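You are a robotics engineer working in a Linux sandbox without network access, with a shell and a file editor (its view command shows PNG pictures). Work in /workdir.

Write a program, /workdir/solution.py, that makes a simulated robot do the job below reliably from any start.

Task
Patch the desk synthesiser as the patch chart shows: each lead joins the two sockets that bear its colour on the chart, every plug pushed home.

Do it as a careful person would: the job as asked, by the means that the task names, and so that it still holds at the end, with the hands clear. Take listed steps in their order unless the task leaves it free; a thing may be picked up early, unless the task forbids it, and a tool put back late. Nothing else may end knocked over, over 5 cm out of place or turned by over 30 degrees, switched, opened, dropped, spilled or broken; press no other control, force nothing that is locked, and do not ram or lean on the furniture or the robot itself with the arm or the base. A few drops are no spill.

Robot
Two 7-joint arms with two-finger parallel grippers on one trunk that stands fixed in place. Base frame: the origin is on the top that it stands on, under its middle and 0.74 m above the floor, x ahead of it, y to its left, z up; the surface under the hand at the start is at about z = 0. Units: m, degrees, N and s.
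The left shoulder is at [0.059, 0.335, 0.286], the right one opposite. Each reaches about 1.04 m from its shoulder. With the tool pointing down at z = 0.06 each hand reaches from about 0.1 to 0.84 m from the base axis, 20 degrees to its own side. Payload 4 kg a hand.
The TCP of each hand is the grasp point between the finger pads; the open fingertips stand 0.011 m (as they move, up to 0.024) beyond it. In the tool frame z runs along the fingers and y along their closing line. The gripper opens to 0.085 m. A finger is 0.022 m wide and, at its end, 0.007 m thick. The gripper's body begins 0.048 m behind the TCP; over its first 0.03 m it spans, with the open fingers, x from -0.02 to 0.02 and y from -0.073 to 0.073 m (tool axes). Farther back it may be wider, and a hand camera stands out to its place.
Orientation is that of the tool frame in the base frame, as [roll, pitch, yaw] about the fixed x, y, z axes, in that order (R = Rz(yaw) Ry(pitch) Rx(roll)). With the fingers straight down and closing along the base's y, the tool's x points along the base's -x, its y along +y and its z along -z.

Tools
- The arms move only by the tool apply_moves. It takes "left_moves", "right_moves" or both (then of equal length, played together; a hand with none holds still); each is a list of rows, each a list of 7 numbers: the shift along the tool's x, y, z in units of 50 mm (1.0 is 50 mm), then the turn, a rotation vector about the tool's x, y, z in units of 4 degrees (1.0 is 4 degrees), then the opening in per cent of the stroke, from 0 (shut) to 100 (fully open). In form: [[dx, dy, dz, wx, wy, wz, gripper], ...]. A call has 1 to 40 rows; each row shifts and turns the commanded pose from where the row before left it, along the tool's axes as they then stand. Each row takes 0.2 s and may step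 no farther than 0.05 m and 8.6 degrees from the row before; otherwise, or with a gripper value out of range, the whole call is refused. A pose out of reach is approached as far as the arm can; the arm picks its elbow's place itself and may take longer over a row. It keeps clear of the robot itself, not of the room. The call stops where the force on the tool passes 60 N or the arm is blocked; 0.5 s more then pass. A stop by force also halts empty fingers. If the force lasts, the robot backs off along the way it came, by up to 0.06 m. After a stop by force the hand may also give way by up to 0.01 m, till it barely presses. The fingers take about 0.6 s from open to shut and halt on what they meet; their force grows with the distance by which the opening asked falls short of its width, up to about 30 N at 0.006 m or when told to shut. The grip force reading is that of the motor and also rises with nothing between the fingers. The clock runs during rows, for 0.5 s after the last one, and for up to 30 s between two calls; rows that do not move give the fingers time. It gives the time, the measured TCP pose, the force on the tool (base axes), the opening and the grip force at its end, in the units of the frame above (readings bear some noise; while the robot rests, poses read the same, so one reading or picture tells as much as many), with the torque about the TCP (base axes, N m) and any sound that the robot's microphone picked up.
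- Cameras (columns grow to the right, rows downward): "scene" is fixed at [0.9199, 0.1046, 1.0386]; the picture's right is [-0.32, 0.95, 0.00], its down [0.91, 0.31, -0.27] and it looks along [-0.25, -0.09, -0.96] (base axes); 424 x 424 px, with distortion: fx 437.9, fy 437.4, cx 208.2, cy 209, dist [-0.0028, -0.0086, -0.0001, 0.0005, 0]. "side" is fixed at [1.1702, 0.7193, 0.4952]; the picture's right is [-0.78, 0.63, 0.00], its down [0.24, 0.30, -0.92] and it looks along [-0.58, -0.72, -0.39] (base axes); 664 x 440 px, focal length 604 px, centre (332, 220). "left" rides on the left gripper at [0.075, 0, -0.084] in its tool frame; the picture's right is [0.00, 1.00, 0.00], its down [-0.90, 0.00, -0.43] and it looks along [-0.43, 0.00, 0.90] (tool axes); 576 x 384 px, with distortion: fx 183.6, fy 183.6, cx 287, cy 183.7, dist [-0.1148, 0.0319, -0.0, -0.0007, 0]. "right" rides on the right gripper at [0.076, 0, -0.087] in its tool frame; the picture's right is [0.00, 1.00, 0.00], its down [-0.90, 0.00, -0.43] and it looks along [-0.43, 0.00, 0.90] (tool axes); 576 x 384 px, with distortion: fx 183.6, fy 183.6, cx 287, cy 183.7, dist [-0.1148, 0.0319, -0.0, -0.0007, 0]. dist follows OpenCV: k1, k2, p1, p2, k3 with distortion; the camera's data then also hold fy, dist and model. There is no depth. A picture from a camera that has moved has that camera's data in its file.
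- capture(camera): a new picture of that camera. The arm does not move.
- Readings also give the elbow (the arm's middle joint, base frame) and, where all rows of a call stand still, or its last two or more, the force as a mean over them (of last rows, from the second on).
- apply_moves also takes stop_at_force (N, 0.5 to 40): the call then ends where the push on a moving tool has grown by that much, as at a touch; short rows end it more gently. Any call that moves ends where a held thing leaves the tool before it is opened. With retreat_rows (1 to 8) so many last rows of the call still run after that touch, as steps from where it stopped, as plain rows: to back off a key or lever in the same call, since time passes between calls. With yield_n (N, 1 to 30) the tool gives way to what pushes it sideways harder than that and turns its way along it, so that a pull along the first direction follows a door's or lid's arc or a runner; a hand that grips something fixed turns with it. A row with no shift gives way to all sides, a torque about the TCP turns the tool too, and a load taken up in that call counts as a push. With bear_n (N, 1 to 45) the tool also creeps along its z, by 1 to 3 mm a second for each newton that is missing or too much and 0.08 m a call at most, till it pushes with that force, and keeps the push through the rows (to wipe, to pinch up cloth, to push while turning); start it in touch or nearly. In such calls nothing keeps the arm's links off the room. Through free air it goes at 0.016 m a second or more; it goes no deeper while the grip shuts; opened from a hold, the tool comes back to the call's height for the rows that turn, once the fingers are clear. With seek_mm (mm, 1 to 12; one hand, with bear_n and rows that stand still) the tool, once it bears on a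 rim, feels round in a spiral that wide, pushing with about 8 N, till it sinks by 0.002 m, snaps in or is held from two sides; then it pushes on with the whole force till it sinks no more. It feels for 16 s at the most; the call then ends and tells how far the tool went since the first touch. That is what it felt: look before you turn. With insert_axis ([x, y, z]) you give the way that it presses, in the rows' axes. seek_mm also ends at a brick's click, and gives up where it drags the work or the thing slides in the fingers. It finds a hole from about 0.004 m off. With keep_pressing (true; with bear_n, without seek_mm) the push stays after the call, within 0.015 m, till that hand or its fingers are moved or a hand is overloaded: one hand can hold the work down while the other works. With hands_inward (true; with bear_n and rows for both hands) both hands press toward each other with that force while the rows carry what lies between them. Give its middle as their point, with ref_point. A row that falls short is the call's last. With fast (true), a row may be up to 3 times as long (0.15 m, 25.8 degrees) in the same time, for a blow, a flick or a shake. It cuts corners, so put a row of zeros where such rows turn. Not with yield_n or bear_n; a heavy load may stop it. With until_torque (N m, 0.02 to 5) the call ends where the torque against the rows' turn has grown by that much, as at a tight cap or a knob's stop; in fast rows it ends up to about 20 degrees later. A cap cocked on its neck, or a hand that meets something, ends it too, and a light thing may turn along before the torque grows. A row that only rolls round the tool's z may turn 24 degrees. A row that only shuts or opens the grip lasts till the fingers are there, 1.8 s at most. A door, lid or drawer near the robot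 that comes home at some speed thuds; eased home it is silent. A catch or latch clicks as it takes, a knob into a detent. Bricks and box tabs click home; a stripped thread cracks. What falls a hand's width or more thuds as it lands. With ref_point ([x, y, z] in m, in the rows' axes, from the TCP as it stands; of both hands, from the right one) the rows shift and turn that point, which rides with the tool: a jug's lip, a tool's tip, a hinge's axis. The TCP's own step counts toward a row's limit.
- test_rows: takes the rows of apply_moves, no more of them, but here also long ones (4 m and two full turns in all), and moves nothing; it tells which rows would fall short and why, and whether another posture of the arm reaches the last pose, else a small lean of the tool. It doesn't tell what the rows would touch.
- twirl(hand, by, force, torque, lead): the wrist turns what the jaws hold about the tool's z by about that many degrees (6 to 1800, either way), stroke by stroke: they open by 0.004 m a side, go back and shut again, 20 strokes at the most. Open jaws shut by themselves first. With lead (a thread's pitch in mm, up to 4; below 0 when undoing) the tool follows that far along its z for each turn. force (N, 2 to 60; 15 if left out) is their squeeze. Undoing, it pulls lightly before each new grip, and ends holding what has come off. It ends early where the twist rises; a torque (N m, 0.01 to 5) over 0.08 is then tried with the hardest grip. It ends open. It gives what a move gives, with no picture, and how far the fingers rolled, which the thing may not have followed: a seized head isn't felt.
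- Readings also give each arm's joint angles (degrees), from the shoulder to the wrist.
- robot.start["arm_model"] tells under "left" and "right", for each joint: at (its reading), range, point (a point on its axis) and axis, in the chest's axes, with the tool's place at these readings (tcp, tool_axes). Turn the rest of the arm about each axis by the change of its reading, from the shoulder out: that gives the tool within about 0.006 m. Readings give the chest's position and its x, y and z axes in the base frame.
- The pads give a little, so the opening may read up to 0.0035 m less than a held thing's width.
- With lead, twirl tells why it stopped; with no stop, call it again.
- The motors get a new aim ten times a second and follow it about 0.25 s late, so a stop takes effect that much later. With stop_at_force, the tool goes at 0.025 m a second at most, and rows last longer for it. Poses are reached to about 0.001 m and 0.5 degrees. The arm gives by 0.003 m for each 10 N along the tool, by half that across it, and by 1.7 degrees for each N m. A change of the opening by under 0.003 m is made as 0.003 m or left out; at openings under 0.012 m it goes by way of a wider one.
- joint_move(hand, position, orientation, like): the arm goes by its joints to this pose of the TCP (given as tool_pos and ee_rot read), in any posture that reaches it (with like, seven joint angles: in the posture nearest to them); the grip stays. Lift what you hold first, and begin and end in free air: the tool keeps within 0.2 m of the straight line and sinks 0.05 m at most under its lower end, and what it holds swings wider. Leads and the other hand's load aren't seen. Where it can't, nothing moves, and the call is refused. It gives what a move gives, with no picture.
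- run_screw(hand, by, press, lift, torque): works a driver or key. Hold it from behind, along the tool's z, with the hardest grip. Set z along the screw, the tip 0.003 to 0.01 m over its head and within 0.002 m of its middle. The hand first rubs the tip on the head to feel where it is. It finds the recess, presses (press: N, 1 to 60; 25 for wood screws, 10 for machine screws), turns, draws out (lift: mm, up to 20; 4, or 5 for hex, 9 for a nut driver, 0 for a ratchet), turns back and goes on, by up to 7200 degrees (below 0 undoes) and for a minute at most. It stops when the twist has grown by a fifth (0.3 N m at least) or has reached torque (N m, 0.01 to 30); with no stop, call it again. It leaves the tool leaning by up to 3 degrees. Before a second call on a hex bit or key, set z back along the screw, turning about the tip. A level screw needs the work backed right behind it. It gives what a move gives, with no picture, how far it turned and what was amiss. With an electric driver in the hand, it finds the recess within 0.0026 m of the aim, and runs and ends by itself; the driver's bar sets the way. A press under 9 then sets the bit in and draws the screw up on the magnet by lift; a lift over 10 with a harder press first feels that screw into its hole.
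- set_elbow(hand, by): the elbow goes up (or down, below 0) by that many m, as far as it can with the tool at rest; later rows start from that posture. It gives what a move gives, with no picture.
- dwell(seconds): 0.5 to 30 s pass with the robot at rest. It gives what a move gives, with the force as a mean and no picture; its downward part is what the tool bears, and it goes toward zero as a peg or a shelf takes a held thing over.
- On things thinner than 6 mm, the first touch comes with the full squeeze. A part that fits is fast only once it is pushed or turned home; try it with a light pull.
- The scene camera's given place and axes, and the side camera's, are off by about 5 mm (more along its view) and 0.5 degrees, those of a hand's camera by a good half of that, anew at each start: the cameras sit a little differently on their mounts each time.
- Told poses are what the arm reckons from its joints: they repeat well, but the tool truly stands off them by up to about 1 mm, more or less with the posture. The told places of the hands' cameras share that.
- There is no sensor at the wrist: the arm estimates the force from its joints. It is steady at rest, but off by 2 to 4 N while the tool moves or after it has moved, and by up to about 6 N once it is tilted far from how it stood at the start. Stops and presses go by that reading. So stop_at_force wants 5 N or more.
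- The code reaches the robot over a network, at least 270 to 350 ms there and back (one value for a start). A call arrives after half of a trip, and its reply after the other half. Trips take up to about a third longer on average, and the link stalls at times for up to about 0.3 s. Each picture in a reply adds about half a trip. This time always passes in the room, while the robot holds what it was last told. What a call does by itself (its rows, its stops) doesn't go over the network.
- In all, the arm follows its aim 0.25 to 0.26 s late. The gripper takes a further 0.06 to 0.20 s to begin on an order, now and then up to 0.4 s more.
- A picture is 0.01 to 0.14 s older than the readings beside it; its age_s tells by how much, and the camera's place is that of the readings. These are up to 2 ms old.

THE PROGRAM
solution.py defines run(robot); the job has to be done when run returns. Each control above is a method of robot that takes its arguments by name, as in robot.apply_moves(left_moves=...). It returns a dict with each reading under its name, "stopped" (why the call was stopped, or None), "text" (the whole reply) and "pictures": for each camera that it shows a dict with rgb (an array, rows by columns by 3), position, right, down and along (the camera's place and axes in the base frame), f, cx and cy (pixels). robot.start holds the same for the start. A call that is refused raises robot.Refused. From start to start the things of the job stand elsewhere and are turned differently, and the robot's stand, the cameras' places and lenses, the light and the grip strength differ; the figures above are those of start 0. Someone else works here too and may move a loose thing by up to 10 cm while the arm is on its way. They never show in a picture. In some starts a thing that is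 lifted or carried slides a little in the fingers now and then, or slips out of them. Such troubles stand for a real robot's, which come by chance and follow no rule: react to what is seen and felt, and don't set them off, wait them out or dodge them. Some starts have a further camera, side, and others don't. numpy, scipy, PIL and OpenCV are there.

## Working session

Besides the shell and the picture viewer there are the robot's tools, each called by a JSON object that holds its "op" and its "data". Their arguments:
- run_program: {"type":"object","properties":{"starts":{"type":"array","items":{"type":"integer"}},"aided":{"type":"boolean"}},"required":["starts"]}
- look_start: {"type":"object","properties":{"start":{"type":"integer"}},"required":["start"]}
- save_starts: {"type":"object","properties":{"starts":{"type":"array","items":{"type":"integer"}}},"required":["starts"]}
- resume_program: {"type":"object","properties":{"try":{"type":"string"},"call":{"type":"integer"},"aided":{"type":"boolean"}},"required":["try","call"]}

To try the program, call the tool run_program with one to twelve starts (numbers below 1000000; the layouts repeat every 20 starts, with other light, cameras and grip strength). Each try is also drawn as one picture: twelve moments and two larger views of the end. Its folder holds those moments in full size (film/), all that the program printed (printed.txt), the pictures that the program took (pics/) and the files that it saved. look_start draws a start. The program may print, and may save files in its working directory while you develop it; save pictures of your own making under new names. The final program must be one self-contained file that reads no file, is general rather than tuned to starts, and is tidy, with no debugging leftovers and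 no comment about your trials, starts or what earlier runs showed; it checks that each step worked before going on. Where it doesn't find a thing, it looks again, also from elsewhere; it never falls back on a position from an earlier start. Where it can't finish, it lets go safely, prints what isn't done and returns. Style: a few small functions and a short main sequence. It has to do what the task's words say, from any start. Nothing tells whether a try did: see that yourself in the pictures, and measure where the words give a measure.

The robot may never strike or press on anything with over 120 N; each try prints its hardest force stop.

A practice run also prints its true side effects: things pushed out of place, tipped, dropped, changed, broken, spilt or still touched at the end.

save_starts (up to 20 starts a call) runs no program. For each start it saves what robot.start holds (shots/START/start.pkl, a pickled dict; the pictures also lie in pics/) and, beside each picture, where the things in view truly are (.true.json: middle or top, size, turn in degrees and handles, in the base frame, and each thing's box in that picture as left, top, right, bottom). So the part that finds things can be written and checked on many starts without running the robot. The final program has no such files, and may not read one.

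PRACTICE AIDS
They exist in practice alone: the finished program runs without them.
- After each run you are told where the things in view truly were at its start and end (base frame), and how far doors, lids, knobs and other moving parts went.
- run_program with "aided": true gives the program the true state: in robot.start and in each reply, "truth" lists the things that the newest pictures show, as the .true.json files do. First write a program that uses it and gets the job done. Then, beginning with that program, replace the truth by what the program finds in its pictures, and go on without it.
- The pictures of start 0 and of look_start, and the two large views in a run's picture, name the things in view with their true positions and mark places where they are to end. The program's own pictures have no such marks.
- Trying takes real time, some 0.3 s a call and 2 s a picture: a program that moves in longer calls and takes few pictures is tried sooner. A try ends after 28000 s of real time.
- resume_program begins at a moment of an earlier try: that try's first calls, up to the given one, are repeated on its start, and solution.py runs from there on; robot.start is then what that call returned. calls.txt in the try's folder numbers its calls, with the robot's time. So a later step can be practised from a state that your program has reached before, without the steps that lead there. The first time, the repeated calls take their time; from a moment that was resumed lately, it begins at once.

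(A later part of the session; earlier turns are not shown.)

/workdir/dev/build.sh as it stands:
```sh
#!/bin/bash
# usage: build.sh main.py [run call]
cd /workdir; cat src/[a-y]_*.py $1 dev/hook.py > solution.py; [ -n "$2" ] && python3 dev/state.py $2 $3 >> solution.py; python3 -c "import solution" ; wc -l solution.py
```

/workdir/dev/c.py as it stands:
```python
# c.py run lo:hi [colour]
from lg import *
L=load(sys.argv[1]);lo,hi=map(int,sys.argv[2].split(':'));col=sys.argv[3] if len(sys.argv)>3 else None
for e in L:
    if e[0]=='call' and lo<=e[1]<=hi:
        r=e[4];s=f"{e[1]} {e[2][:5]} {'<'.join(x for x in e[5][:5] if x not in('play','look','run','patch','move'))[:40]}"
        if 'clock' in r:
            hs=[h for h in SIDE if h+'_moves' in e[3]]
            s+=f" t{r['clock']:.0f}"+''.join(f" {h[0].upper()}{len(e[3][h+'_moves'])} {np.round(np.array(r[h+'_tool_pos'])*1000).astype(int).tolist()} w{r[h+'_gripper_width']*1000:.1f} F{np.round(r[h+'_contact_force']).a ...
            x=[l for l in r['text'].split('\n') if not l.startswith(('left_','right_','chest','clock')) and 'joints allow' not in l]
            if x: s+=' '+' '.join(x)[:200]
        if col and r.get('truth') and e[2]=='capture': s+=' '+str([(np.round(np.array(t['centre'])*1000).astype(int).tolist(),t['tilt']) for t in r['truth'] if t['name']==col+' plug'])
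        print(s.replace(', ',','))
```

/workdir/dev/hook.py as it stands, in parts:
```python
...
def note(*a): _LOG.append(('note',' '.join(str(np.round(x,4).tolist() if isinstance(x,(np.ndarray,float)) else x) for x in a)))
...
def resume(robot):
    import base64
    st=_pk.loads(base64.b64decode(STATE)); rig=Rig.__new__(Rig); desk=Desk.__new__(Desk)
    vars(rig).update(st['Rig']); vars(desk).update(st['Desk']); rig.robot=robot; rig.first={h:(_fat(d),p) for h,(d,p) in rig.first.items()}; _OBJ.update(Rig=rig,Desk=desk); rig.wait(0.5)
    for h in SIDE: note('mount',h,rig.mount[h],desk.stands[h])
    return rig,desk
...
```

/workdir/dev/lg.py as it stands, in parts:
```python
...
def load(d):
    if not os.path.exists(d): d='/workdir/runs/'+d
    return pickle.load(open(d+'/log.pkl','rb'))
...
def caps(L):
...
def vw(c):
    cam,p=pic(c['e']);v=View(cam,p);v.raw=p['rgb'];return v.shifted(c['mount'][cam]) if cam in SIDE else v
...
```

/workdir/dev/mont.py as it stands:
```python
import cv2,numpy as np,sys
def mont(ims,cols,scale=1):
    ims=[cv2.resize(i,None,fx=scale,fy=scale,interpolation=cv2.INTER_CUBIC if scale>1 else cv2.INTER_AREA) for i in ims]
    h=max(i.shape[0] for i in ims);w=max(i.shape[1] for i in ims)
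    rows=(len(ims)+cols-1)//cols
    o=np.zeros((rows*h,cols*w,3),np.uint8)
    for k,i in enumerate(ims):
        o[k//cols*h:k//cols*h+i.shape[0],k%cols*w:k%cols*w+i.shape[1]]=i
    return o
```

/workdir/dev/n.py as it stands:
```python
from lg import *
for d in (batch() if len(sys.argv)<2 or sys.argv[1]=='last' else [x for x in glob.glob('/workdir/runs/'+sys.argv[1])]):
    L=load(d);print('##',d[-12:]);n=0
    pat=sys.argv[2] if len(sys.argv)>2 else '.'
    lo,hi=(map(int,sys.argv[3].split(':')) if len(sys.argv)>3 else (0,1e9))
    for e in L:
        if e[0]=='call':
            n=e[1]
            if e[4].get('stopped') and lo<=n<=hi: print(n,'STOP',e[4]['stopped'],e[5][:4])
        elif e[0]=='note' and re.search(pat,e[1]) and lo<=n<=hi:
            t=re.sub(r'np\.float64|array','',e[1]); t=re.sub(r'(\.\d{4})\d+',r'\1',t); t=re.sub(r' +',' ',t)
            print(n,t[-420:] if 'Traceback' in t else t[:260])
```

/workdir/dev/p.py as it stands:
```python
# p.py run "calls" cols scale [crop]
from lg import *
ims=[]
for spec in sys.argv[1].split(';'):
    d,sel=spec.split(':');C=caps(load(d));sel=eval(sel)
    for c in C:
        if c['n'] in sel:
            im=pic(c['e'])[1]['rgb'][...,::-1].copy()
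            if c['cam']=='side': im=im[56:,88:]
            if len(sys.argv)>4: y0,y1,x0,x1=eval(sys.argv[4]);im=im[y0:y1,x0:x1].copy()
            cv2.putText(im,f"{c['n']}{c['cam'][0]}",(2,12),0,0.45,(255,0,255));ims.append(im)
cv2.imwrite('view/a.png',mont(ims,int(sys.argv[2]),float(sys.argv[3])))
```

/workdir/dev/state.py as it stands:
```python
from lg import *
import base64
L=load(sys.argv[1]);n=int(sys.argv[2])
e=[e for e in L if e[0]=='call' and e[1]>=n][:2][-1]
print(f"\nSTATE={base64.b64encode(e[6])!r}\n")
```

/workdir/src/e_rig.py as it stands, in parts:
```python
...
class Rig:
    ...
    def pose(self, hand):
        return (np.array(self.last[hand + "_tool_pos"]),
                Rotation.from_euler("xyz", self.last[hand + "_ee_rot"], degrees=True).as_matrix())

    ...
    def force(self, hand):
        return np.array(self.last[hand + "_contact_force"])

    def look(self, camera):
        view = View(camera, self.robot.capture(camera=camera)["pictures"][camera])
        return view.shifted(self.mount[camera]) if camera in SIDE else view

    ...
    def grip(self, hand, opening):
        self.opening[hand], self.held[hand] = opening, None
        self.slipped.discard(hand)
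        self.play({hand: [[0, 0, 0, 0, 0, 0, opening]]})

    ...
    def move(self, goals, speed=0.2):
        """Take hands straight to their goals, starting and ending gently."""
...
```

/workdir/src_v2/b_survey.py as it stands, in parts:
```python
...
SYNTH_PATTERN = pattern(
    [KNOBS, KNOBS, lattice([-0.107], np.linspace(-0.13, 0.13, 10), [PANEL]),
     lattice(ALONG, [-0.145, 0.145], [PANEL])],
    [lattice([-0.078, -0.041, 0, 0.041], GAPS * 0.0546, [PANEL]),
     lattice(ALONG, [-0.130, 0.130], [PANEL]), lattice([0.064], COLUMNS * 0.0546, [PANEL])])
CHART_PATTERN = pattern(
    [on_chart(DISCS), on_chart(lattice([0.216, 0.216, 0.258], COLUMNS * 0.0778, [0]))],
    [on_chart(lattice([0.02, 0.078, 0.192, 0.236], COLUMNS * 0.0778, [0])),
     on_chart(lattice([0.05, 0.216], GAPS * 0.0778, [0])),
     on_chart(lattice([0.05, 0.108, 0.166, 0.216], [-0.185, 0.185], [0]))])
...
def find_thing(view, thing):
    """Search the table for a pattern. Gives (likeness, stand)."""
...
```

```bash
cd /workdir; python3 dev/n.py '021_start7' '=====|TROUBLE|probe|push|aim|hold|review' 400:1000| cut -c1-130 | head -220
```

```text
## s/021_start7
431 hold right 0.8 [11, 10] [-19.6, 42.4, 40.1] [-17.5, 42.4, 43.0]
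434 hold left -11.0 [5, 4] [-13.6, 43.7, 44.0] [-11.0, 29.2, 46.9]
437 hold left 0.8 [9, 7] [-13.6, 43.7, 44.0] [-9.2, 42.4, 48.9]
441 aim left 0.001 [-0.8, 0.3, 0.3]
443 probe left [0.0, 0.0] [-0.4, -0.2, -3.4] [0.0, 2.0, 8.0]
444 push [0.4, 0.1, -0.9] [0.0, 2.0, 7.0] False 10.7
445 TROUBLE patch the pin sticks at the socket's mouth 853.2
450 hold right 1.0 [11, 13] [-17.5, 42.4, 43.0] [-17.5, 41.7, 43.2]
453 hold left 0.8 [12, 6] [-9.2, 42.4, 48.9] [-9.3, 41.9, 49.2]
457 aim left 0.0008 [1.5, -1.2, -0.4]
459 probe left [0.0, 0.0] [0.2, -0.1, 1.4] [-6.0, 3.0, 14.0]
461 probe left [-1.0, 0.0] [-1.7, -0.6, 1.5] [-4.0, 2.0, 16.0]
463 probe left [-0.2, 0.5] [-0.5, 0.4, 1.5] [-3.0, 2.0, 14.0]
465 probe left [1.3, 0.0] [0.5, 0.3, 1.3] [-3.0, 1.0, 15.0]
467 probe left [1.5, -0.5] [1.2, -1.7, -3.7] [-1.0, 1.0, 5.0]
468 push [-0.2, -0.3, -2.1] [-0.0, 4.0, 7.0] False 9.2
473 push [-0.2, 0.0, -0.3] [0.0, 2.0, 6.0] False 6.7
474 push [-0.1, 0.3, -1.2] [-2.0, 3.0, 10.0] False 5.8
475 push [-0.5, 0.2, -1.8] [-2.0, 1.0, 14.0] False 5.3
476 push [-0.4, 0.6, -2.5] [-1.0, 0.0, 17.0] False 4.7
477 push [-0.7, 0.6, -5.1] [-3.0, 1.0, 19.0] False 2.1
478 push [-0.9, 0.6, -5.4] [-2.0, 0.0, 25.0] False 1.8
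479 push [-1.1, 0.4, -5.4] [-2.0, 2.0, 31.0] True 1.9
488 aim right 0.001 [0.0, -0.0, -0.0]
490 probe right [-0.0, 0.0] [-1.2, -0.5, 1.7] [-2.0, 1.0, 9.0]
492 probe right [0.5, 0.0] [-0.1, 0.1, 1.0] [-3.0, 2.0, 8.0]
494 probe right [1.0, 0.0] [0.5, -0.3, 1.1] [-1.0, 1.0, 11.0]
496 probe right [1.3, 0.5] [0.8, 0.8, 1.2] [-4.0, 1.0, 9.0]
498 probe right [-1.3, 0.8] [-1.9, 0.8, 1.1] [-2.0, 2.0, 9.0]
500 probe right [1.8, -0.5] [1.8, -0.7, 1.1] [-3.0, 2.0, 10.0]
502 probe right [-0.5, 1.3] [-0.1, 1.0, 1.0] [-4.0, -1.0, 7.0]
504 probe right [-0.0, -1.5] [0.4, -1.0, 1.0] [-3.0, 1.0, 6.0]
506 probe right [2.2, 0.5] [2.8, 0.5, 1.0] [-2.0, 2.0, 8.0]
508 probe right [-2.0, -0.7] [-2.4, -0.6, 0.9] [-2.0, 2.0, 8.0]
510 probe right [-0.8, -1.7] [-0.2, -1.7, 0.8] [-3.0, 1.0, 5.0]
512 probe right [1.5, 1.3] [1.4, 1.6, 0.9] [-2.0, 2.0, 6.0]
514 probe right [-1.0, 1.5] [-0.7, 1.8, 1.1] [-3.0, 1.0, 5.0]
516 probe right [-1.5, -1.5] [-1.1, -1.7, 1.1] [-0.0, 2.0, 5.0]
518 probe right [2.2, -1.2] [1.7, -1.2, 0.9] [-1.0, 2.0, 2.0]
520 probe right [-1.5, 0.5] [-0.9, 0.3, 0.7] [-2.0, 2.0, 4.0]
522 probe right [-3.0, 0.8] [-2.9, 0.6, 0.7] [-1.0, 2.0, 2.0]
524 probe right [2.0, 0.3] [2.1, -0.1, 0.6] [-1.0, 1.0, 2.0]
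526 probe right [3.5, -1.0] [3.5, -1.4, 0.6] [-3.0, 4.0, 0.0]
528 probe right [-2.8, -1.5] [-2.9, -1.2, 0.5] [0.0, 3.0, 0.0]
529 TROUBLE patch the pin does not find its socket 996.9
534 hold right 0.5 [7, 11] [-17.5, 41.7, 43.2] [-12.0, 40.6, 52.7]
540 aim right 0.0013 [-0.1, -4.2, 0.0]
542 probe right [0.0, 0.0] [-0.9, 0.3, 1.2] [-4.0, 0.0, 11.0]
544 probe right [0.5, 0.0] [-0.4, 0.4, 0.8] [-2.0, 1.0, 8.0]
546 probe right [0.8, -0.2] [-0.2, 0.0, 0.8] [-2.0, 2.0, 9.0]
548 probe right [1.2, 0.0] [0.8, 0.3, 0.7] [-2.0, -0.0, 11.0]
550 probe right [0.8, -1.0] [0.2, -0.7, 0.5] [-3.0, 1.0, 10.0]
552 probe right [1.8, -0.2] [1.2, -0.4, 0.5] [-1.0, 1.0, 10.0]
554 probe right [-1.8, -0.5] [-2.3, -0.3, 0.4] [-2.0, -0.0, 10.0]
556 probe right [-1.0, -1.2] [-1.2, -1.3, 0.1] [-5.0, -0.0, 11.0]
558 probe right [2.0, 0.8] [1.6, 1.0, -0.4] [-2.0, 1.0, 8.0]
560 probe right [-0.5, 1.8] [-1.6, 1.9, -0.8] [-2.0, -0.0, 10.0]
562 probe right [2.2, -0.7] [1.7, -1.1, -1.3] [-0.0, 1.0, 8.0]
563 TROUBLE patch the pin sticks at the socket's mouth 1062.4
568 hold right -0.2 [10, 8] [-12.0, 40.6, 52.7] [-6.1, 37.9, 68.1]
568 TROUBLE patch the plug sits badly in the right hand 1073.7
574 TROUBLE patch a hand did not get where it was sent 1086.7
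576 TROUBLE patch a hand did not get where it was sent 1090.8
579 ===== yellow 1095.4
613 hold right 0.3 [7, 14] [-13.6, 43.7, 44.0] [-11.9, 42.6, 45.0]
616 hold left 0.8 [18, 11] [-19.3, 42.1, 40.5] [-18.6, 42.4, 42.5]
620 aim left 0.0008 [0.0, 0.0, 0.0]
622 probe left [-0.0, 0.0] [-1.0, 0.3, 0.9] [0.0, 0.0, 9.0]
624 probe left [0.5, 0.0] [-0.4, 0.1, 0.6] [-0.0, 2.0, 10.0]
626 probe left [1.0, 0.0] [-0.2, 0.2, 0.7] [-1.0, 3.0, 11.0]
628 probe left [1.0, -0.2] [0.0, -0.0, 0.9] [-0.0, 2.0, 10.0]
630 probe left [1.5, 0.0] [0.4, -0.6, 0.8] [-2.0, 3.0, 9.0]
632 probe left [1.5, 0.3] [0.7, -0.5, 0.8] [-2.0, 2.0, 10.0]
634 probe left [1.5, 0.8] [0.8, 1.0, 0.5] [-1.0, 2.0, 10.0]
636 probe left [-1.5, -1.0] [-2.0, -0.8, 0.3] [-2.0, 1.0, 10.0]
638 probe left [2.0, 0.0] [0.9, -0.2, 0.6] [-1.0, 2.0, 10.0]
640 probe left [2.3, 0.0] [1.3, 0.4, 0.2] [0.0, 1.0, 9.0]
642 probe left [-0.5, -1.5] [-1.3, -1.5, 0.1] [-2.0, 1.0, 10.0]
644 probe left [-1.5, 1.3] [-2.0, 1.2, -0.2] [0.0, 1.0, 9.0]
646 probe left [2.5, -0.5] [1.8, -0.3, -0.4] [1.0, 1.0, 6.0]
648 probe left [-0.5, 1.8] [-1.3, 1.2, -0.7] [-1.0, 1.0, 8.0]
650 probe left [0.5, -1.7] [-0.1, -1.9, -0.7] [0.0, 1.0, 8.0]
652 probe left [2.8, 0.8] [2.0, 1.1, -0.9] [-1.0, -1.0, 7.0]
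654 probe left [2.0, -1.5] [1.5, -1.5, -0.9] [1.0, 1.0, 8.0]
656 probe left [-0.0, 2.0] [-0.5, 2.3, -1.4] [-1.0, -0.0, 8.0]
657 push [0.6, -0.1, -0.1] [1.0, 1.0, 8.0] False 13.6
658 TROUBLE patch the pin sticks at the socket's mouth 1247.4
663 hold right 1.0 [8, 15] [-11.9, 42.6, 45.0] [-11.6, 42.7, 45.7]
666 hold left -1.0 [20, 9] [-18.6, 42.4, 42.5] [-8.4, 40.0, 63.0]
666 TROUBLE patch the plug sits badly in the left hand 1259.4
686 hold right 1.3 [9, 13] [-11.6, 42.7, 45.7] [-11.3, 43.3, 45.9]
689 hold left 2.0 [16, 8] [-13.6, 43.7, 44.0] [-11.0, 44.3, 46.6]
693 aim left 0.0003 [-0.6, -3.0, 0.4]
695 probe left [-0.0, 0.0] [-0.6, -0.4, -0.1] [-3.0, 3.0, 12.0]
697 probe left [0.5, 0.3] [0.2, 1.0, -0.3] [-2.0, 2.0, 8.0]
699 probe left [1.0, -0.2] [0.5, -0.4, -0.2] [-2.0, 1.0, 9.0]
701 probe left [-1.5, 0.5] [-1.5, 1.0, -0.2] [-2.0, 2.0, 8.0]
703 probe left [1.5, 0.0] [1.4, -0.2, -0.3] [-1.0, 1.0, 6.0]
705 probe left [-1.7, -0.5] [-1.9, -1.2, -0.4] [-0.0, -1.0, 6.0]
707 probe left [1.8, 0.8] [1.8, 0.4, -0.5] [-1.0, 2.0, 7.0]
709 probe left [0.2, -1.5] [0.3, -1.8, -0.1] [-1.0, 0.0, 8.0]
711 probe left [-1.0, 0.3] [-0.8, 0.5, -0.2] [-1.0, 1.0, 6.0]
713 probe left [-2.5, 0.0] [-2.5, -0.0, -0.1] [0.0, 1.0, 5.0]
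715 probe left [2.3, -1.0] [2.4, -0.9, -0.2] [0.0, 0.0, 5.0]
717 probe left [1.0, 1.5] [0.9, 1.1, -0.4] [1.0, 1.0, 4.0]
719 probe left [-0.8, -1.2] [-0.3, -1.3, -0.2] [0.0, -1.0, 3.0]
721 probe left [-0.5, 2.0] [-0.1, 2.0, -0.2] [1.0, 1.0, 3.0]
723 probe left [2.8, 1.0] [3.0, 1.5, -0.2] [2.0, -0.0, 3.0]
725 probe left [1.5, -1.7] [1.7, -1.8, -0.3] [0.0, -0.0, 2.0]
727 probe left [-2.5, 1.3] [-2.9, 1.1, 0.1] [0.0, -1.0, 1.0]
729 probe left [3.3, 0.0] [2.8, 0.1, -0.3] [0.0, 1.0, 1.0]
731 probe left [-1.3, -0.5] [-1.1, -0.5, 0.3] [0.0, -1.0, 2.0]
733 probe left [1.5, 2.0] [1.7, 1.8, 0.6] [1.0, 0.0, 1.0]
734 TROUBLE patch the pin does not find its socket 1377.5
739 hold right 0.3 [6, 12] [-11.3, 43.3, 45.9] [-11.4, 43.5, 46.3]
742 hold left 0.3 [14, 8] [-11.0, 44.3, 46.6] [-10.4, 43.7, 48.1]
746 aim left 0.0008 [-0.7, -3.4, 0.3]
748 probe left [-0.0, 0.0] [-0.3, 0.6, 0.3] [-1.0, 4.0, 12.0]
750 probe left [0.5, -0.2] [0.1, -0.0, 0.1] [-3.0, 2.0, 12.0]
752 probe left [1.3, 0.0] [1.7, 0.5, 0.2] [-3.0, 3.0, 11.0]
754 probe left [-1.2, -0.5] [-1.5, -0.8, 0.2] [-4.0, 2.0, 10.0]
756 probe left [0.7, -1.0] [1.1, -0.7, 0.1] [-2.0, 3.0, 12.0]
758 probe left [-1.5, 0.5] [-1.1, -0.1, 0.1] [-2.0, 2.0, 10.0]
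760 probe left [0.0, -1.2] [0.1, -1.1, 0.3] [-2.0, 2.0, 11.0]
762 probe left [0.5, 1.5] [0.8, 1.6, 0.0] [-2.0, 2.0, 11.0]
764 probe left [-1.7, 1.0] [-1.9, 1.1, 0.2] [-2.0, 1.0, 12.0]
766 probe left [2.5, -0.5] [2.3, -0.3, 0.1] [1.0, 1.0, 12.0]
768 probe left [-2.7, -0.2] [-2.2, -0.3, 0.0] [-2.0, 3.0, 11.0]
770 probe left [-0.7, 1.8] [-1.1, 1.9, -0.1] [-2.0, 2.0, 12.0]
772 probe left [-0.5, -2.0] [-0.6, -2.1, 0.1] [-2.0, 1.0, 11.0]
774 probe left [1.5, -1.7] [1.0, -2.0, -0.1] [-1.0, 1.0, 11.0]
776 probe left [2.2, 1.3] [2.1, 1.5, 0.1] [-1.0, 3.0, 12.0]
778 probe left [0.5, 0.5] [0.4, 0.2, 0.1] [-2.0, 1.0, 11.0]
780 probe left [-3.2, 0.3] [-3.0, 0.7, 0.0] [-2.0, 2.0, 11.0]
782 probe left [2.8, -1.2] [2.8, -1.3, -0.0] [-0.0, 2.0, 11.0]
784 probe left [-2.8, -1.5] [-2.1, -1.2, -0.1] [-3.0, 1.0, 10.0]
786 probe left [3.5, 0.5] [3.6, 0.5, -0.1] [-2.0, 3.0, 12.0]
787 TROUBLE patch the pin does not find its socket 1466.7
792 hold right 0.3 [3, 16] [-11.4, 43.5, 46.3] [-12.1, 42.9, 45.6]
795 hold left 0.5 [12, 7] [-10.4, 43.7, 48.1] [-9.3, 43.5, 50.3]
799 aim left -0.0045 [-1.8, -2.3, -1.2]
799 TROUBLE patch the plug has slid in the left hand 1486.5
804 hold right 1.0 [9, 14] [-12.1, 42.9, 45.6] [-11.4, 43.0, 46.2]
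807 hold left 0.8 [12, 7] [-9.3, 43.5, 50.3] [-10.6, 43.8, 48.4]
811 aim left 0.0005 [-0.1, -0.3, 0.1]
813 probe left [-0.0, 0.0] [-0.8, -0.3, 0.3] [-2.0, 1.0, 12.0]
815 probe left [0.5, 0.3] [-0.2, 0.4, 0.4] [-1.0, 2.0, 10.0]
817 probe left [1.0, -0.2] [0.5, 0.2, 0.3] [-1.0, 2.0, 11.0]
819 probe left [1.2, -0.5] [1.0, -1.0, 0.2] [-3.0, 1.0, 12.0]
821 probe left [1.8, 0.5] [1.8, 0.5, 0.2] [-3.0, 2.0, 12.0]
823 probe left [-1.8, 0.3] [-2.2, -0.2, 0.1] [-3.0, 1.0, 12.0]
825 probe left [-1.0, 1.3] [-1.8, 0.7, 0.4] [-2.0, 2.0, 12.0]
827 probe left [-0.5, -1.2] [-1.2, -1.2, 0.3] [-3.0, 0.0, 12.0]
829 probe left [0.3, 1.5] [-0.5, 2.0, 0.2] [-2.0, 2.0, 12.0]
831 probe left [1.0, 1.3] [0.5, 1.5, 0.3] [-1.0, -1.0, 11.0]
833 probe left [2.2, -0.5] [0.9, -0.6, 0.1] [-1.0, 1.0, 10.0]
835 probe left [2.5, -0.5] [1.6, -0.6, -0.1] [-0.0, 0.0, 11.0]
837 probe left [0.0, -1.7] [-0.6, -1.9, -0.3] [-1.0, 0.0, 12.0]
839 probe left [3.0, 0.0] [3.6, -0.1, -0.1] [-2.0, 3.0, 13.0]
841 probe left [2.0, 1.5] [2.3, 1.0, -0.3] [-2.0, 2.0, 14.0]
843 probe left [-3.0, 0.8] [-2.9, 0.7, -0.5] [-4.0, 2.0, 15.0]
845 probe left [2.3, -1.7] [1.9, -1.5, -0.4] [-2.0, 3.0, 15.0]
847 probe left [-1.0, 1.0] [-1.3, 1.2, -0.6] [-4.0, 4.0, 14.0]
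849 probe left [-2.8, -1.2] [-3.0, -1.6, -0.5] [-2.0, 2.0, 14.0]
851 probe left [0.3, -1.7] [-0.2, -1.9, -0.2] [-2.0, 2.0, 14.0]
852 TROUBLE patch the pin does not find its socket 1577.9
868 review left [None, None, None, None, None, None, (0.0102), None, None]
874 review right [None, None, None, None, None, None, None, None, None]
880 review left [None, None, None, None, None, None, None, None, None]
886 review right [(-0.015), None, None, None, None, None, None, None, None]
892 review left [None, None, None, None, None, None, None, None, None]
898 review right [None, (-0.0069), None, None, None, None, None, None, None]
```

```bash
cd /workdir; python3 dev/c.py 021_start7 480:492 x q; python3 dev/c.py 021_start7 528:540 x q;python3 dev/c.py 021_start7 566:580 x q; python3 dev/n.py '021_start7' 'align|mount' 420:900 | cut -c1-130; python3 dev/p.py "021_start7:list(range(486,489))+list(range(532,541))+[619,620,692,693,745,746,811,868]" 3 0.8
```

```text
480 apply nudge<press<push_home<plug_in t911 L2 [466,63,80] w9.2 F[2,1,2] q[13,56,-58,126,108,74,40]
481 apply grip<let_go<plug_in t912 L1 [464,62,81] w24.9 F[1,0,1] q[13,55,-59,126,108,74,40]
482 apply let_go<plug_in t914 L6 [423,64,134] w24.9 F[8,2,-3] q[15,46,-64,129,97,75,40]
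483 apply travel<park<come_over t916 L4 [420,63,220] w25.3 F[0,0,-1] q[6,36,-76,123,83,73,56]
484 apply travel<park<come_over t922 L24 [479,500,299] w25.3 F[0,0,0] q[-64,48,-89,81,48,95,74]
485 apply come_over<plug_in t924 R4 [497,-46,164] w9.7 F[0,3,0] q[13,43,-58,119,98,68,51]
486 apply take_aim<plug_in t926 R6 [498,-46,107] w9.7 F[0,1,1] q[16,51,-53,121,106,70,42]
487 dwell wait<take_aim<plug_in<persist t927
488 captu sight_socket<take_aim<plug_in
489 apply take_aim<plug_in t930 R4 [497,-47,96] w9.7 F[-1,3,0] q[17,52,-52,121,108,70,41]
490 apply nudge<feel_for_socket<plug_in t932 R6 [498,-46,94] w9.7 F[-2,1,9] q[17,53,-52,121,108,70,40]
491 apply nudge<feel_for_socket<plug_in t933 R2 [497,-46,96] w9.7 F[0,3,-1] q[17,52,-52,121,107,70,42]
492 apply nudge<feel_for_socket<plug_in t935 R6 [497,-46,93] w9.7 F[-3,2,8] q[18,52,-51,121,108,70,40]
528 apply nudge<feel_for_socket<plug_in t996 R6 [500,-45,92] w9.7 F[0,3,0] q[17,53,-52,121,108,70,41]
529 apply nudge<feel_for_socket<plug_in t997 R2 [500,-45,102] w9.7 F[0,4,-1] q[17,51,-52,120,107,69,42]
530 apply grip<back_off<persist t998 L1 [479,500,299] w25.3 F[0,0,0] q[-64,48,-89,81,48,95,74]
531 apply back_off<persist t1001 R11 [500,-45,180] w9.7 F[-2,2,-2] q[12,41,-58,117,94,67,55]
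532 apply inspect<persist t1008 L29 [554,63,201] w25.3 F[0,1,0] q[-20,58,-89,113,97,61,108] R29 [498,-50,177] w9.7 F[-1,3,0] q[5,40,-61,123,102,59,59]
533 captu measure_hold<inspect<persist
534 captu measure_hold<inspect<persist
535 apply travel<park<come_over t1011 L4 [553,63,220] w25.3 F[0,0,-1] q[-21,57,-90,111,94,62,110]
536 apply travel<park<come_over t1018 L29 [482,500,300] w25.3 F[0,-1,-1] q[-63,47,-89,81,48,95,75]
537 apply come_over<plug_in t1020 R5 [496,-46,161] w9.7 F[-2,1,-2] q[20,46,-53,125,108,77,38]
538 apply take_aim<plug_in t1022 R6 [496,-47,103] w9.7 F[-2,2,-2] q[23,55,-48,126,116,81,30]
539 dwell wait<take_aim<plug_in<persist t1023
540 captu sight_socket<take_aim<plug_in
566 apply inspect<persist t1074 L29 [552,63,201] w25.3 F[2,1,0] q[-21,58,-88,113,97,60,108] R29 [496,-46,173] w9.2 F[-2,2,-1] q[19,44,-54,124,106,76,40]
567 captu measure_hold<inspect<persist
568 captu measure_hold<inspect<persist
569 apply grip<back_off<persist t1076 L1 [552,63,201] w25.3 F[0,1,-1] q[-20,58,-88,113,97,61,108]
570 apply grip<pull_out<persist t1077 L1 [552,63,201] w25.3 F[0,1,-1] q[-20,58,-88,113,97,61,108]
571 apply come_over<pull_out t1080 L10 [465,62,250] w25.3 F[1,0,-1] q[-1,42,-84,116,85,81,66] R10 [477,-66,172] w9.2 F[0,2,0] q[0,38,-64,124,95,56,65]
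572 apply pull_out<persist t1084 L11 [433,63,123] w25.3 F[1,0,2] q[12,54,-70,129,101,82,41]
573 captu sight_socket<pull_out<persist
574 apply pull_out<persist t1087 L8 [457,58,98] w26.4 F[-20,3,32] q[13,58,-66,126,106,83,42]
575 apply grip<back_off<persist t1088 L1 [457,58,98] w26.4 F[-19,3,31] q[13,58,-66,126,106,83,42]
576 apply back_off<persist t1091 L11 [466,62,165] w25.3 F[0,0,-1] q[5,49,-74,123,97,78,53]
577 apply grip<back_off<set_aside<persist t1092 L1 [466,62,165] w25.3 F[0,0,-1] q[5,49,-74,123,97,78,53]
578 apply grip<let_go<set_aside<persist t1093 R1 [477,-67,171] w25.3 F[0,2,0] q[0,38,-64,124,95,56,65] heard: thud
579 apply let_go<set_aside<persist t1095 R6 [434,-74,227] w25.3 F[1,1,0] q[-6,28,-74,124,81,55,72]
580 apply travel<park<pick_up t1097 L4 [466,62,221] w25.3 F[0,0,-1] q[1,44,-80,119,89,78,62]
## s/021_start7
430 align right 6 [-0.0, -0.2, 0.0]
431 align left 5 [-0.2, -0.3, -0.1]
433 align left 7 [-0.1, -0.4, 0.2]
434 align right 6 [0.1, 0.1, -0.3]
436 align left 6 [0.1, -0.2, -0.2]
437 align right 4 [-0.2, -0.0, -0.0]
441 align left 4 [0.8, -0.6, -0.4]
449 align right 6 [-0.3, -0.1, -0.1]
450 align left 4 [-0.2, -0.1, -0.2]
452 align left 7 [-0.2, -0.3, 0.1]
453 align right 5 [0.1, -0.3, -0.4]
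457 align left 4 [-1.5, 0.8, 0.5]
488 align right 0 [0.0, 0.0, 0.0]
533 align right 1 [0.3, -0.2, 0.3]
534 align left 0 [0.0, 0.0, 0.0]
540 align right 1 [0.1, 3.4, -0.0]
567 align right 0 [0.0, 0.0, 0.0]
568 align left 0 [0.0, 0.0, 0.0]
573 align left 1 [1.5, 1.5, 0.8]
612 align right 0 [0.0, 0.0, 0.0]
613 align left 0 [0.0, 0.0, 0.0]
615 align left 0 [0.0, 0.0, 0.0]
616 align right 0 [0.0, 0.0, 0.0]
620 align left 0 [0.0, 0.0, 0.0]
662 align right 0 [0.0, 0.0, 0.0]
663 align left 0 [0.0, 0.0, 0.0]
665 align left 1 [0.6, 2.1, -0.4]
666 align right 0 [0.0, 0.0, 0.0]
685 align right 0 [0.0, 0.0, 0.0]
686 align left 0 [0.0, 0.0, 0.0]
688 align left 1 [0.7, 2.4, -0.4]
689 align right 0 [0.0, 0.0, 0.0]
693 align left 1 [0.5, 2.3, -0.3]
738 align right 0 [0.0, 0.0, 0.0]
739 align left 0 [0.0, 0.0, 0.0]
741 align left 0 [0.0, 0.0, 0.0]
742 align right 0 [0.0, 0.0, 0.0]
746 align left 1 [0.7, 2.6, -0.3]
791 align right 0 [0.0, 0.0, 0.0]
792 align left 0 [0.0, 0.0, 0.0]
794 align left 0 [0.0, 0.0, 0.0]
795 align right 0 [0.0, 0.0, 0.0]
799 align left 1 [1.6, 1.9, 1.0]
803 align right 0 [0.0, 0.0, 0.0]
804 align left 0 [0.0, 0.0, 0.0]
806 align left 1 [0.2, 0.5, 0.1]
807 align right 0 [0.0, 0.0, 0.0]
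811 align left 1 [0.1, 0.3, -0.1]
868 align left 1 [1.9, 0.4, -0.1]
874 align right 0 [0.0, 0.0, 0.0]
880 align left 0 [0.0, 0.0, 0.0]
886 align right 0 [0.0, 0.0, 0.0]
892 align left 0 [0.0, 0.0, 0.0]
898 align right 0 [0.0, 0.0, 0.0]
```

View /workdir/view/a.png

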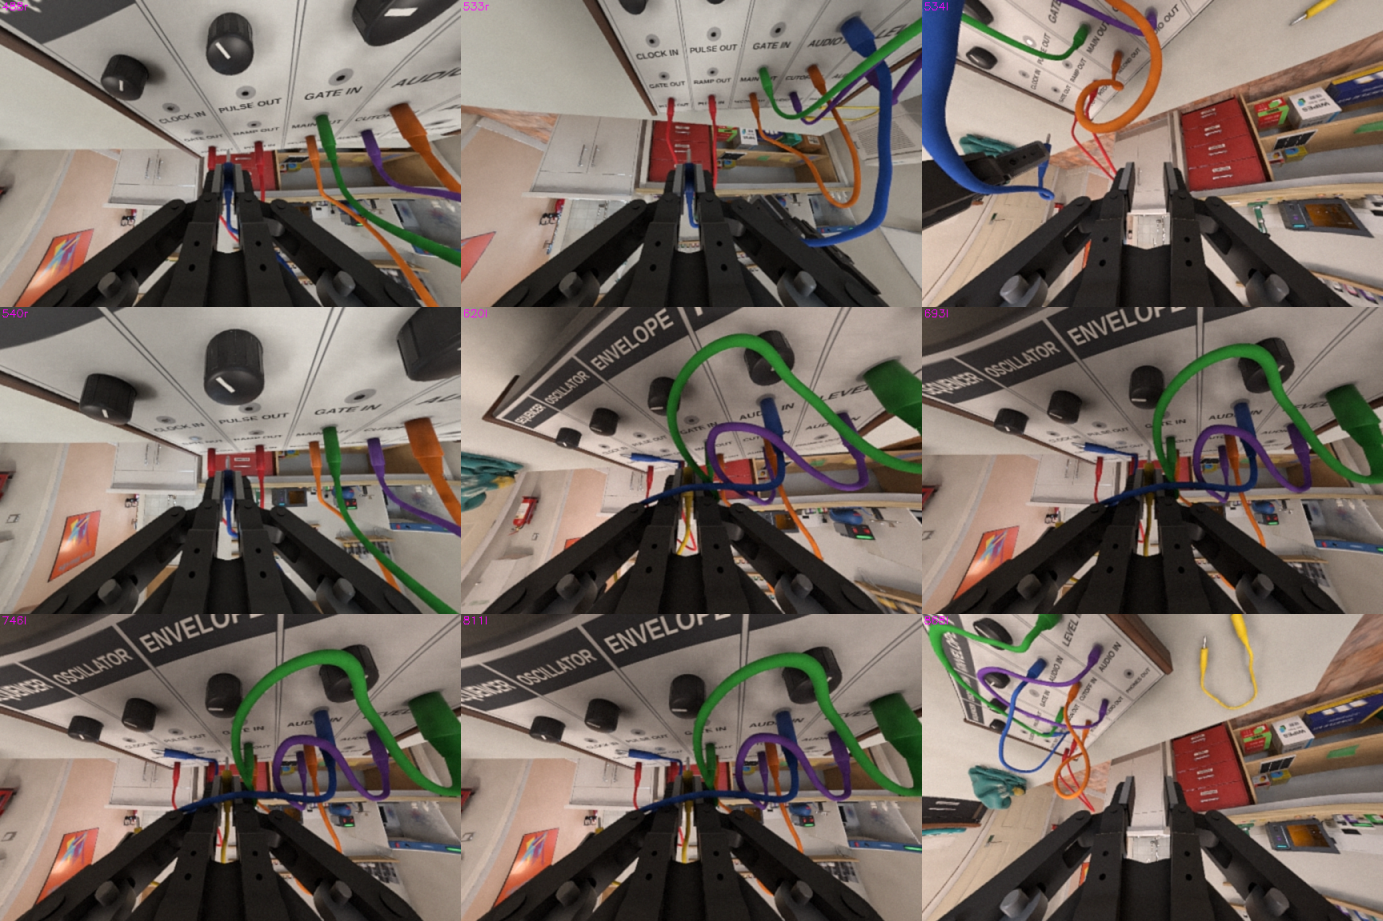

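```bash
cd /workdir; python3 dev/n.py '021_start7' 'mount'; cat > dev/x1.py <<'E'
from lg import *
C=caps(load(sys.argv[1]))
ims=[]
for c in C:
    if c['cam'] in('scene','side'):
        v=vw(c)
        if c['cam']=='scene':
            l,s=find_thing(v,SYNTH_PATTERN); l2,s2=find_thing(v,CHART_PATTERN); print(c['n'],c['cam'],round(l,2),s*[1000,1000,1,57.3],round(l2,2),s2*[1000,1000,1,57.3])
E
python3 dev/x1.py 021_start7; python3 dev/c.py 021_start7 455:484 x q
```

```text
## s/021_start7
18 mount left [0.0032, -0.0002, 0.001, -0.0037, -0.0018, 0.0009] [0.5178, 0.008, -0.0001, -0.0043]
35 mount right [0.0012, -0.0027, 0.0016, -0.0041, 0.0055, -0.0012] [0.5173, 0.0083, -0.0007, -0.0039]
3 scene 0.9 [511.7402   7.5685   0.       0.2532] 0.9 [328.5513  58.9519   0.      -2.5271]
38 scene 0.9 [511.899    7.5089   0.       0.2358] 0.9 [328.6357  58.7321   0.      -2.5857]
119 scene 0.89 [512.273    7.1517   0.       0.1599] 0.91 [328.34    61.7368   0.      -2.7832]
214 scene 0.87 [520.5375   0.97     0.      -0.5124] 0.91 [328.4068  61.4803   0.      -2.8852]
323 scene 0.86 [512.1961   6.9398   0.       0.0946] 0.9 [328.5188  58.7661   0.      -2.5543]
401 scene 0.85 [520.7221   2.9065   0.      -0.4648] 0.9 [328.2557  59.0024   0.      -2.4262]
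583 scene 0.86 [483.9347  22.8792   0.      15.4127] 0.88 [318.2261  61.5535   0.       0.1208]
455 apply take_aim<plug_in t874 L6 [462,63,107] w9.2 F[0,0,1] q[20,55,-56,130,111,85,30]
456 dwell wait<take_aim<plug_in<persist t875
457 captu sight_socket<take_aim<plug_in
458 apply take_aim<plug_in t878 L4 [462,61,95] w9.2 F[0,0,1] q[21,57,-55,130,113,85,29]
459 apply nudge<feel_for_socket<plug_in t880 L6 [462,62,93] w9.2 F[-6,3,14] q[21,58,-54,130,113,86,28]
460 apply nudge<feel_for_socket<plug_in t881 L2 [463,61,95] w9.2 F[0,1,2] q[21,57,-55,130,113,85,29]
461 apply nudge<feel_for_socket<plug_in t883 L6 [464,62,93] w9.2 F[-4,2,16] q[21,58,-54,130,114,86,28]
462 apply nudge<feel_for_socket<plug_in t884 L2 [464,61,95] w9.2 F[0,0,-1] q[20,57,-55,130,113,85,29]
463 apply nudge<feel_for_socket<plug_in t887 L6 [463,61,93] w9.2 F[-3,2,14] q[21,58,-54,130,114,86,28]
464 apply nudge<feel_for_socket<plug_in t888 L2 [463,61,95] w9.2 F[1,-1,-1] q[20,57,-55,130,113,85,29]
465 apply nudge<feel_for_socket<plug_in t890 L6 [462,61,92] w9.2 F[-3,1,15] q[22,58,-54,130,114,86,27]
466 apply nudge<feel_for_socket<plug_in t891 L2 [462,61,94] w9.2 F[1,-1,0] q[21,57,-55,130,113,85,28]
467 apply nudge<feel_for_socket<plug_in t893 L6 [461,63,88] w9.2 F[-1,1,5] q[22,58,-54,131,114,86,27]
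468 apply nudge<press<push_home<plug_in t895 L2 [461,63,85] w9.2 F[0,4,8] q[22,58,-53,131,114,86,27]
469 apply nudge<press<push_home<plug_in t896 L2 [461,63,85] w9.2 F[-1,4,8] q[22,58,-54,130,114,86,27]
470 apply grip<push_home<plug_in t898 L1 [461,62,85] w19.1 F[0,1,2] q[22,58,-53,130,114,86,27]
471 apply push_home<plug_in t899 L4 [466,61,86] w19.1 F[0,1,0] q[13,54,-59,126,107,73,40]
472 apply grip<close_on_plug<push_home<plug_in t901 L1 [466,63,86] w9.2 F[-2,3,1] q[13,54,-59,126,107,74,41]
473 apply nudge<press<push_home<plug_in t902 L2 [466,63,86] w9.2 F[0,3,6] q[14,55,-58,126,107,74,40]
474 apply nudge<press<push_home<plug_in t903 L2 [466,63,85] w9.2 F[-3,4,10] q[13,55,-58,126,108,74,40]
475 apply nudge<press<push_home<plug_in t905 L2 [465,63,84] w9.2 F[-2,1,14] q[14,55,-58,126,108,74,39]
476 apply nudge<press<push_home<plug_in t906 L2 [465,63,83] w9.2 F[-2,1,16] q[14,55,-58,127,109,74,38]
477 apply nudge<press<push_home<plug_in t907 L2 [465,63,81] w9.2 F[-3,2,19] q[14,55,-58,127,109,75,38]
478 apply nudge<press<push_home<plug_in t908 L2 [465,63,80] w9.2 F[-2,1,25] q[14,56,-57,127,109,75,37]
479 apply nudge<press<push_home<plug_in t910 L2 [465,63,80] w9.2 F[-2,3,31] q[15,56,-57,127,109,75,37] heard: snap
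480 apply nudge<press<push_home<plug_in t911 L2 [466,63,80] w9.2 F[2,1,2] q[13,56,-58,126,108,74,40]
481 apply grip<let_go<plug_in t912 L1 [464,62,81] w24.9 F[1,0,1] q[13,55,-59,126,108,74,40]
482 apply let_go<plug_in t914 L6 [423,64,134] w24.9 F[8,2,-3] q[15,46,-64,129,97,75,40]
483 apply travel<park<come_over t916 L4 [420,63,220] w25.3 F[0,0,-1] q[6,36,-76,123,83,73,56]
484 apply travel<park<come_over t922 L24 [479,500,299] w25.3 F[0,0,0] q[-64,48,-89,81,48,95,74]
```

View /workdir/runs/021_start7/film.png

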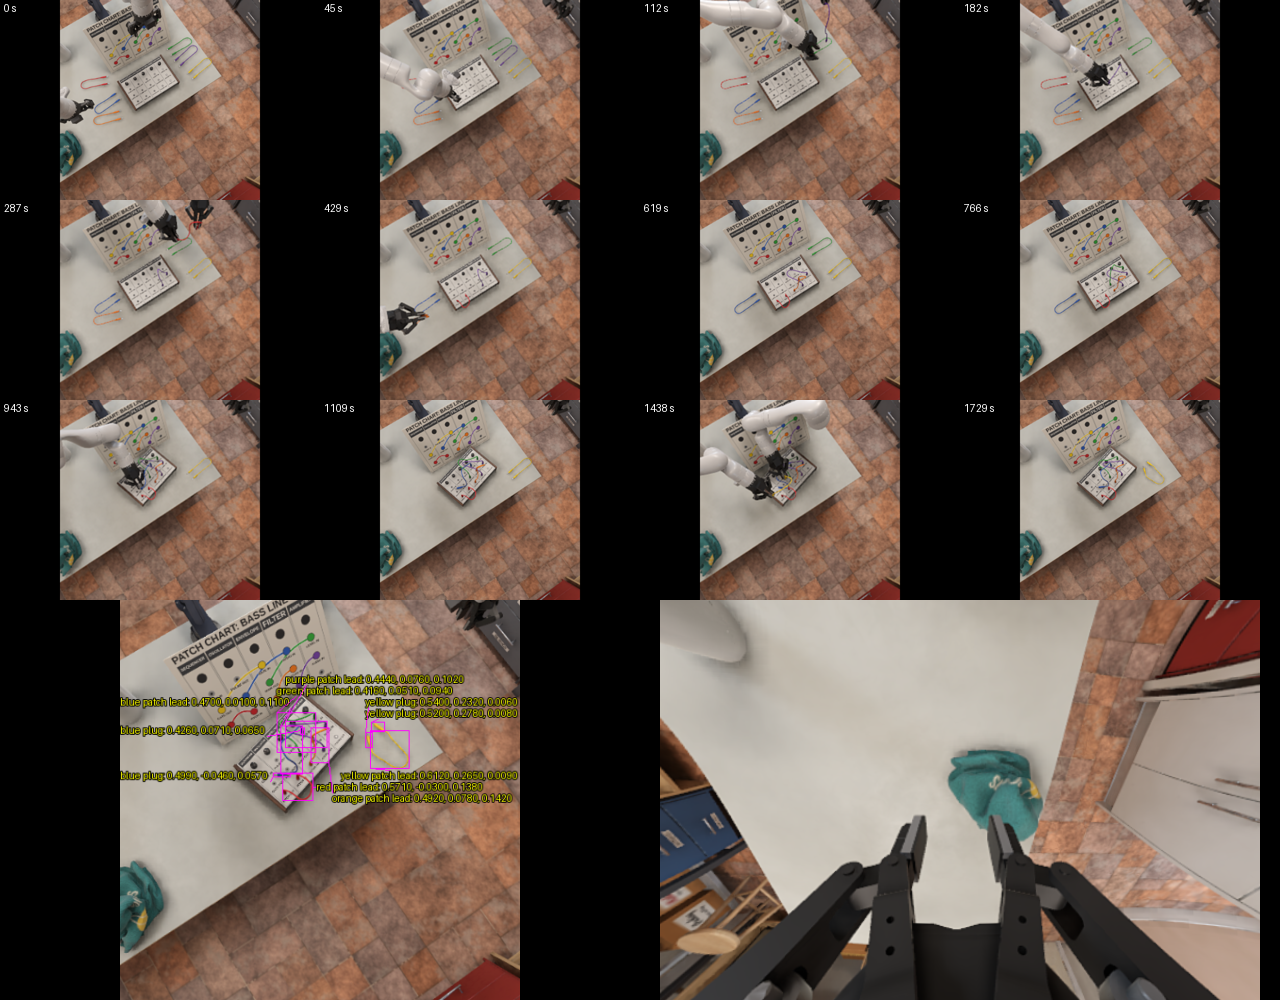

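```bash
cd /workdir; python3 - <<'E'
import pickle,numpy as np
for k in range(20):
    s=pickle.load(open(f'shots/{k}/start.pkl','rb'))
    print(k,np.round(s['left_joint angles']).astype(int).tolist(),np.round(s['right_joint angles']).astype(int).tolist(),np.round(s['left_tool_pos'],2),np.round(s['right_tool_pos'],2),np.round(s['left_ee_rot'])[2],np.round(s['right_ee_rot'])[2],list(s['pictures']))
E
python3 dev/c.py 021_start0 1:40 x q | grep -v captu | cut -c1-200 | head -30; python3 dev/p.py "021_start7:list(range(428,458))" 3 0.8
cat > dev/m7.py <<'E'
def run(robot):
    rig,desk=resume(robot)
    def shots():
        for c in ['left','right']+rig.cameras: rig.look(c)
    shots()
    rig.grip('left',30)
    for k in range(5):
        p,a=rig.pose('left')
        rig.move({'left':(p-0.014*a[:,2],a)},0.1)
        note('force',rig.force('left'))
        shots()
E
dev/build.sh dev/m7.py 021_start7 479
```

```text
0 [-8, 20, -42, 96, 14, 70, 142] [-30, 33, -69, 86, 31, 82, 140] [0.43 0.17 0.27] [ 0.48 -0.25  0.29] 180.0 180.0 ['scene', 'right', 'left', 'side']
1 [0, 19, -38, 81, 12, 83, 142] [-43, 40, -74, 91, 39, 79, 145] [0.44 0.14 0.34] [ 0.5  -0.34  0.24] 180.0 -180.0 ['scene', 'right', 'left', 'side']
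2 [-27, 34, -69, 82, 31, 85, 139] [-31, 32, -66, 90, 30, 77, 142] [0.49 0.23 0.3 ] [ 0.48 -0.26  0.27] 180.0 -180.0 ['scene', 'right', 'left', 'side']
3 [24, 11, -17, 85, 3, 84, 139] [-12, 18, -47, 87, 13, 81, 144] [0.37 0.09 0.36] [ 0.43 -0.17  0.33] 180.0 -180.0 ['scene', 'right', 'left', 'side']
4 [20, 10, -21, 88, 4, 82, 139] [-11, 18, -45, 92, 13, 76, 144] [0.36 0.1  0.35] [ 0.42 -0.18  0.3 ] 180.0 180.0 ['scene', 'right', 'left', 'side']
5 [-42, 33, -75, 96, 33, 77, 142] [0, 22, -38, 89, 14, 74, 140] [0.46 0.29 0.27] [ 0.44 -0.14  0.28] 180.0 180.0 ['scene', 'right', 'left', 'side']
6 [-3, 20, -39, 90, 13, 74, 142] [-6, 20, -43, 89, 14, 76, 141] [0.43 0.15 0.29] [ 0.43 -0.15  0.3 ] 180.0 180.0 ['scene', 'right', 'left', 'side']
7 [23, 11, -18, 89, 3, 80, 139] [-31, 28, -45, 91, 20, 70, 162] [0.36 0.1  0.34] [ 0.5  -0.34  0.24] -180.0 180.0 ['scene', 'right', 'left', 'side']
8 [-11, 14, -40, 92, 9, 77, 150] [-4, 19, -41, 83, 12, 83, 143] [0.42 0.2  0.32] [ 0.43 -0.15  0.34] 180.0 180.0 ['scene', 'right', 'left', 'side']
9 [25, 13, -18, 88, 4, 79, 136] [-40, 41, -84, 94, 41, 83, 132] [0.37 0.08 0.33] [ 0.47 -0.28  0.26] 180.0 180.0 ['scene', 'right', 'left', 'side']
10 [-9, 14, -39, 88, 9, 82, 150] [0, 22, -38, 92, 14, 71, 140] [0.42 0.19 0.34] [ 0.44 -0.14  0.26] 180.0 -180.0 ['scene', 'right', 'left', 'side']
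11 [0, 16, -34, 81, 9, 86, 147] [-26, 30, -60, 88, 26, 78, 144] [0.43 0.16 0.36] [ 0.49 -0.24  0.28] 180.0 180.0 ['scene', 'right', 'left', 'side']
12 [4, 20, -34, 85, 11, 78, 142] [-16, 16, -50, 84, 12, 86, 146] [0.44 0.13 0.31] [ 0.42 -0.19  0.36] 180.0 180.0 ['scene', 'right', 'left', 'side']
13 [-2, 17, -35, 91, 10, 76, 146] [-10, 17, -45, 84, 12, 84, 144] [0.43 0.17 0.3 ] [ 0.43 -0.17  0.35] -180.0 180.0 ['scene', 'right', 'left', 'side']
14 [7, 17, -24, 92, 7, 72, 148] [-32, 33, -70, 87, 31, 82, 140] [0.43 0.16 0.28] [ 0.48 -0.25  0.29] 180.0 180.0 ['scene', 'right', 'left', 'side']
15 [31, 25, -8, 63, 4, 92, 141] [34, 24, 73, 87, -23, 86, -141] [0.46 0.04 0.37] [ 0.46 -0.43  0.33] -180.0 180.0 ['scene', 'right', 'left', 'side']
16 [19, 1, -11, 94, 0, 84, 150] [27, 12, -15, 83, 3, 86, 138] [0.34 0.17 0.37] [ 0.37 -0.08  0.36] -180.0 180.0 ['scene', 'right', 'left', 'side']
17 [9, 17, -25, 82, 7, 82, 146] [-28, 31, -66, 82, 28, 85, 142] [0.44 0.14 0.34] [ 0.49 -0.24  0.31] -180.0 180.0 ['scene', 'right', 'left', 'side']
18 [6, 18, -29, 80, 9, 84, 145] [-19, 30, -54, 85, 25, 77, 144] [0.44 0.14 0.35] [ 0.5  -0.22  0.27] -180.0 -180.0 ['scene', 'right', 'left', 'side']
19 [14, 23, -24, 85, 10, 74, 140] [-14, 17, -47, 91, 13, 78, 145] [0.45 0.1  0.28] [ 0.42 -0.19  0.31] -180.0 180.0 ['scene', 'right', 'left', 'side']
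1 apply survey<persist t2 L4 [427,170,320] w85.2 F[1,0,-1] q[-9,17,-43,88,12,79,144] R4 [484,-247,320] w85.2 F[0,0,2] q[-30,32,-70,82,30,86,142]
2 apply survey<persist t6 L17 [480,500,300] w85.2 F[0,1,0] q[-33,22,-16,82,6,77,111] R17 [480,-501,299] w85.2 F[0,0,3] q[-51,27,-46,81,19,80,99]
4 apply travel<calibrate<survey t11 L13 [595,158,168] w85.2 F[0,2,0] q[0,44,-24,72,7,67,87]
5 dwell wait<calibrate<survey<persist t12
7 apply travel<calibrate<survey t16 L9 [594,108,149] w85.2 F[0,1,1] q[13,45,-23,73,23,64,98]
8 dwell wait<calibrate<survey<persist t17
10 apply travel<calibrate<survey t20 L8 [634,118,150] w85.2 F[-1,0,0] q[7,50,-32,66,29,67,133]
11 dwell wait<calibrate<survey<persist t21
13 apply travel<calibrate<survey t24 L8 [612,98,160] w85.2 F[1,0,0] q[6,36,-30,96,45,34,130]
14 dwell wait<calibrate<survey<persist t25
16 apply travel<calibrate<survey t28 L6 [610,28,129] w85.2 F[1,0,-1] q[19,38,-15,103,64,11,119]
17 dwell wait<calibrate<survey<persist t29
19 apply travel<park<calibrate t33 L4 [610,28,220] w85.2 F[2,0,-1] q[5,33,-36,97,50,28,137]
20 apply travel<park<calibrate t39 L28 [483,501,298] w85.2 F[1,0,1] q[-40,23,-26,82,10,77,108]
21 apply travel<calibrate<survey t43 R16 [586,-51,168] w85.2 F[0,0,2] q[4,51,-43,66,25,70,62]
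22 dwell wait<calibrate<survey<persist t44
24 apply travel<calibrate<survey t48 R9 [590,0,149] w85.2 F[0,2,1] q[18,56,-40,58,38,78,80]
25 dwell wait<calibrate<survey<persist t49
27 apply travel<calibrate<survey t52 R8 [630,-13,150] w85.2 F[0,0,1] q[14,60,-48,53,45,79,116]
28 dwell wait<calibrate<survey<persist t53
30 apply travel<calibrate<survey t56 R8 [610,8,160] w85.2 F[2,0,2] q[13,48,-45,83,62,53,109]
31 dwell wait<calibrate<survey<persist t58
33 apply travel<calibrate<survey t60 R6 [612,78,129] w85.2 F[1,0,3] q[18,50,-39,89,80,37,102]
34 dwell wait<calibrate<survey<persist t62
36 apply travel<park<calibrate t65 R4 [613,78,220] w85.2 F[3,0,3] q[15,44,-48,83,68,46,116]
37 apply travel<park<calibrate t71 R27 [478,-500,300] w85.2 F[0,1,2] q[-52,27,-47,81,20,80,99]
39 apply travel<look_down<pick_up t74 L8 [537,327,149] w85.2 F[0,0,0] q[-15,35,-24,93,16,56,78]
40 apply travel<look_down<pick_up t76 L4 [538,327,121] w85.2 F[0,0,0] q[-14,37,-23,95,18,52,76]
1267 solution.py
```

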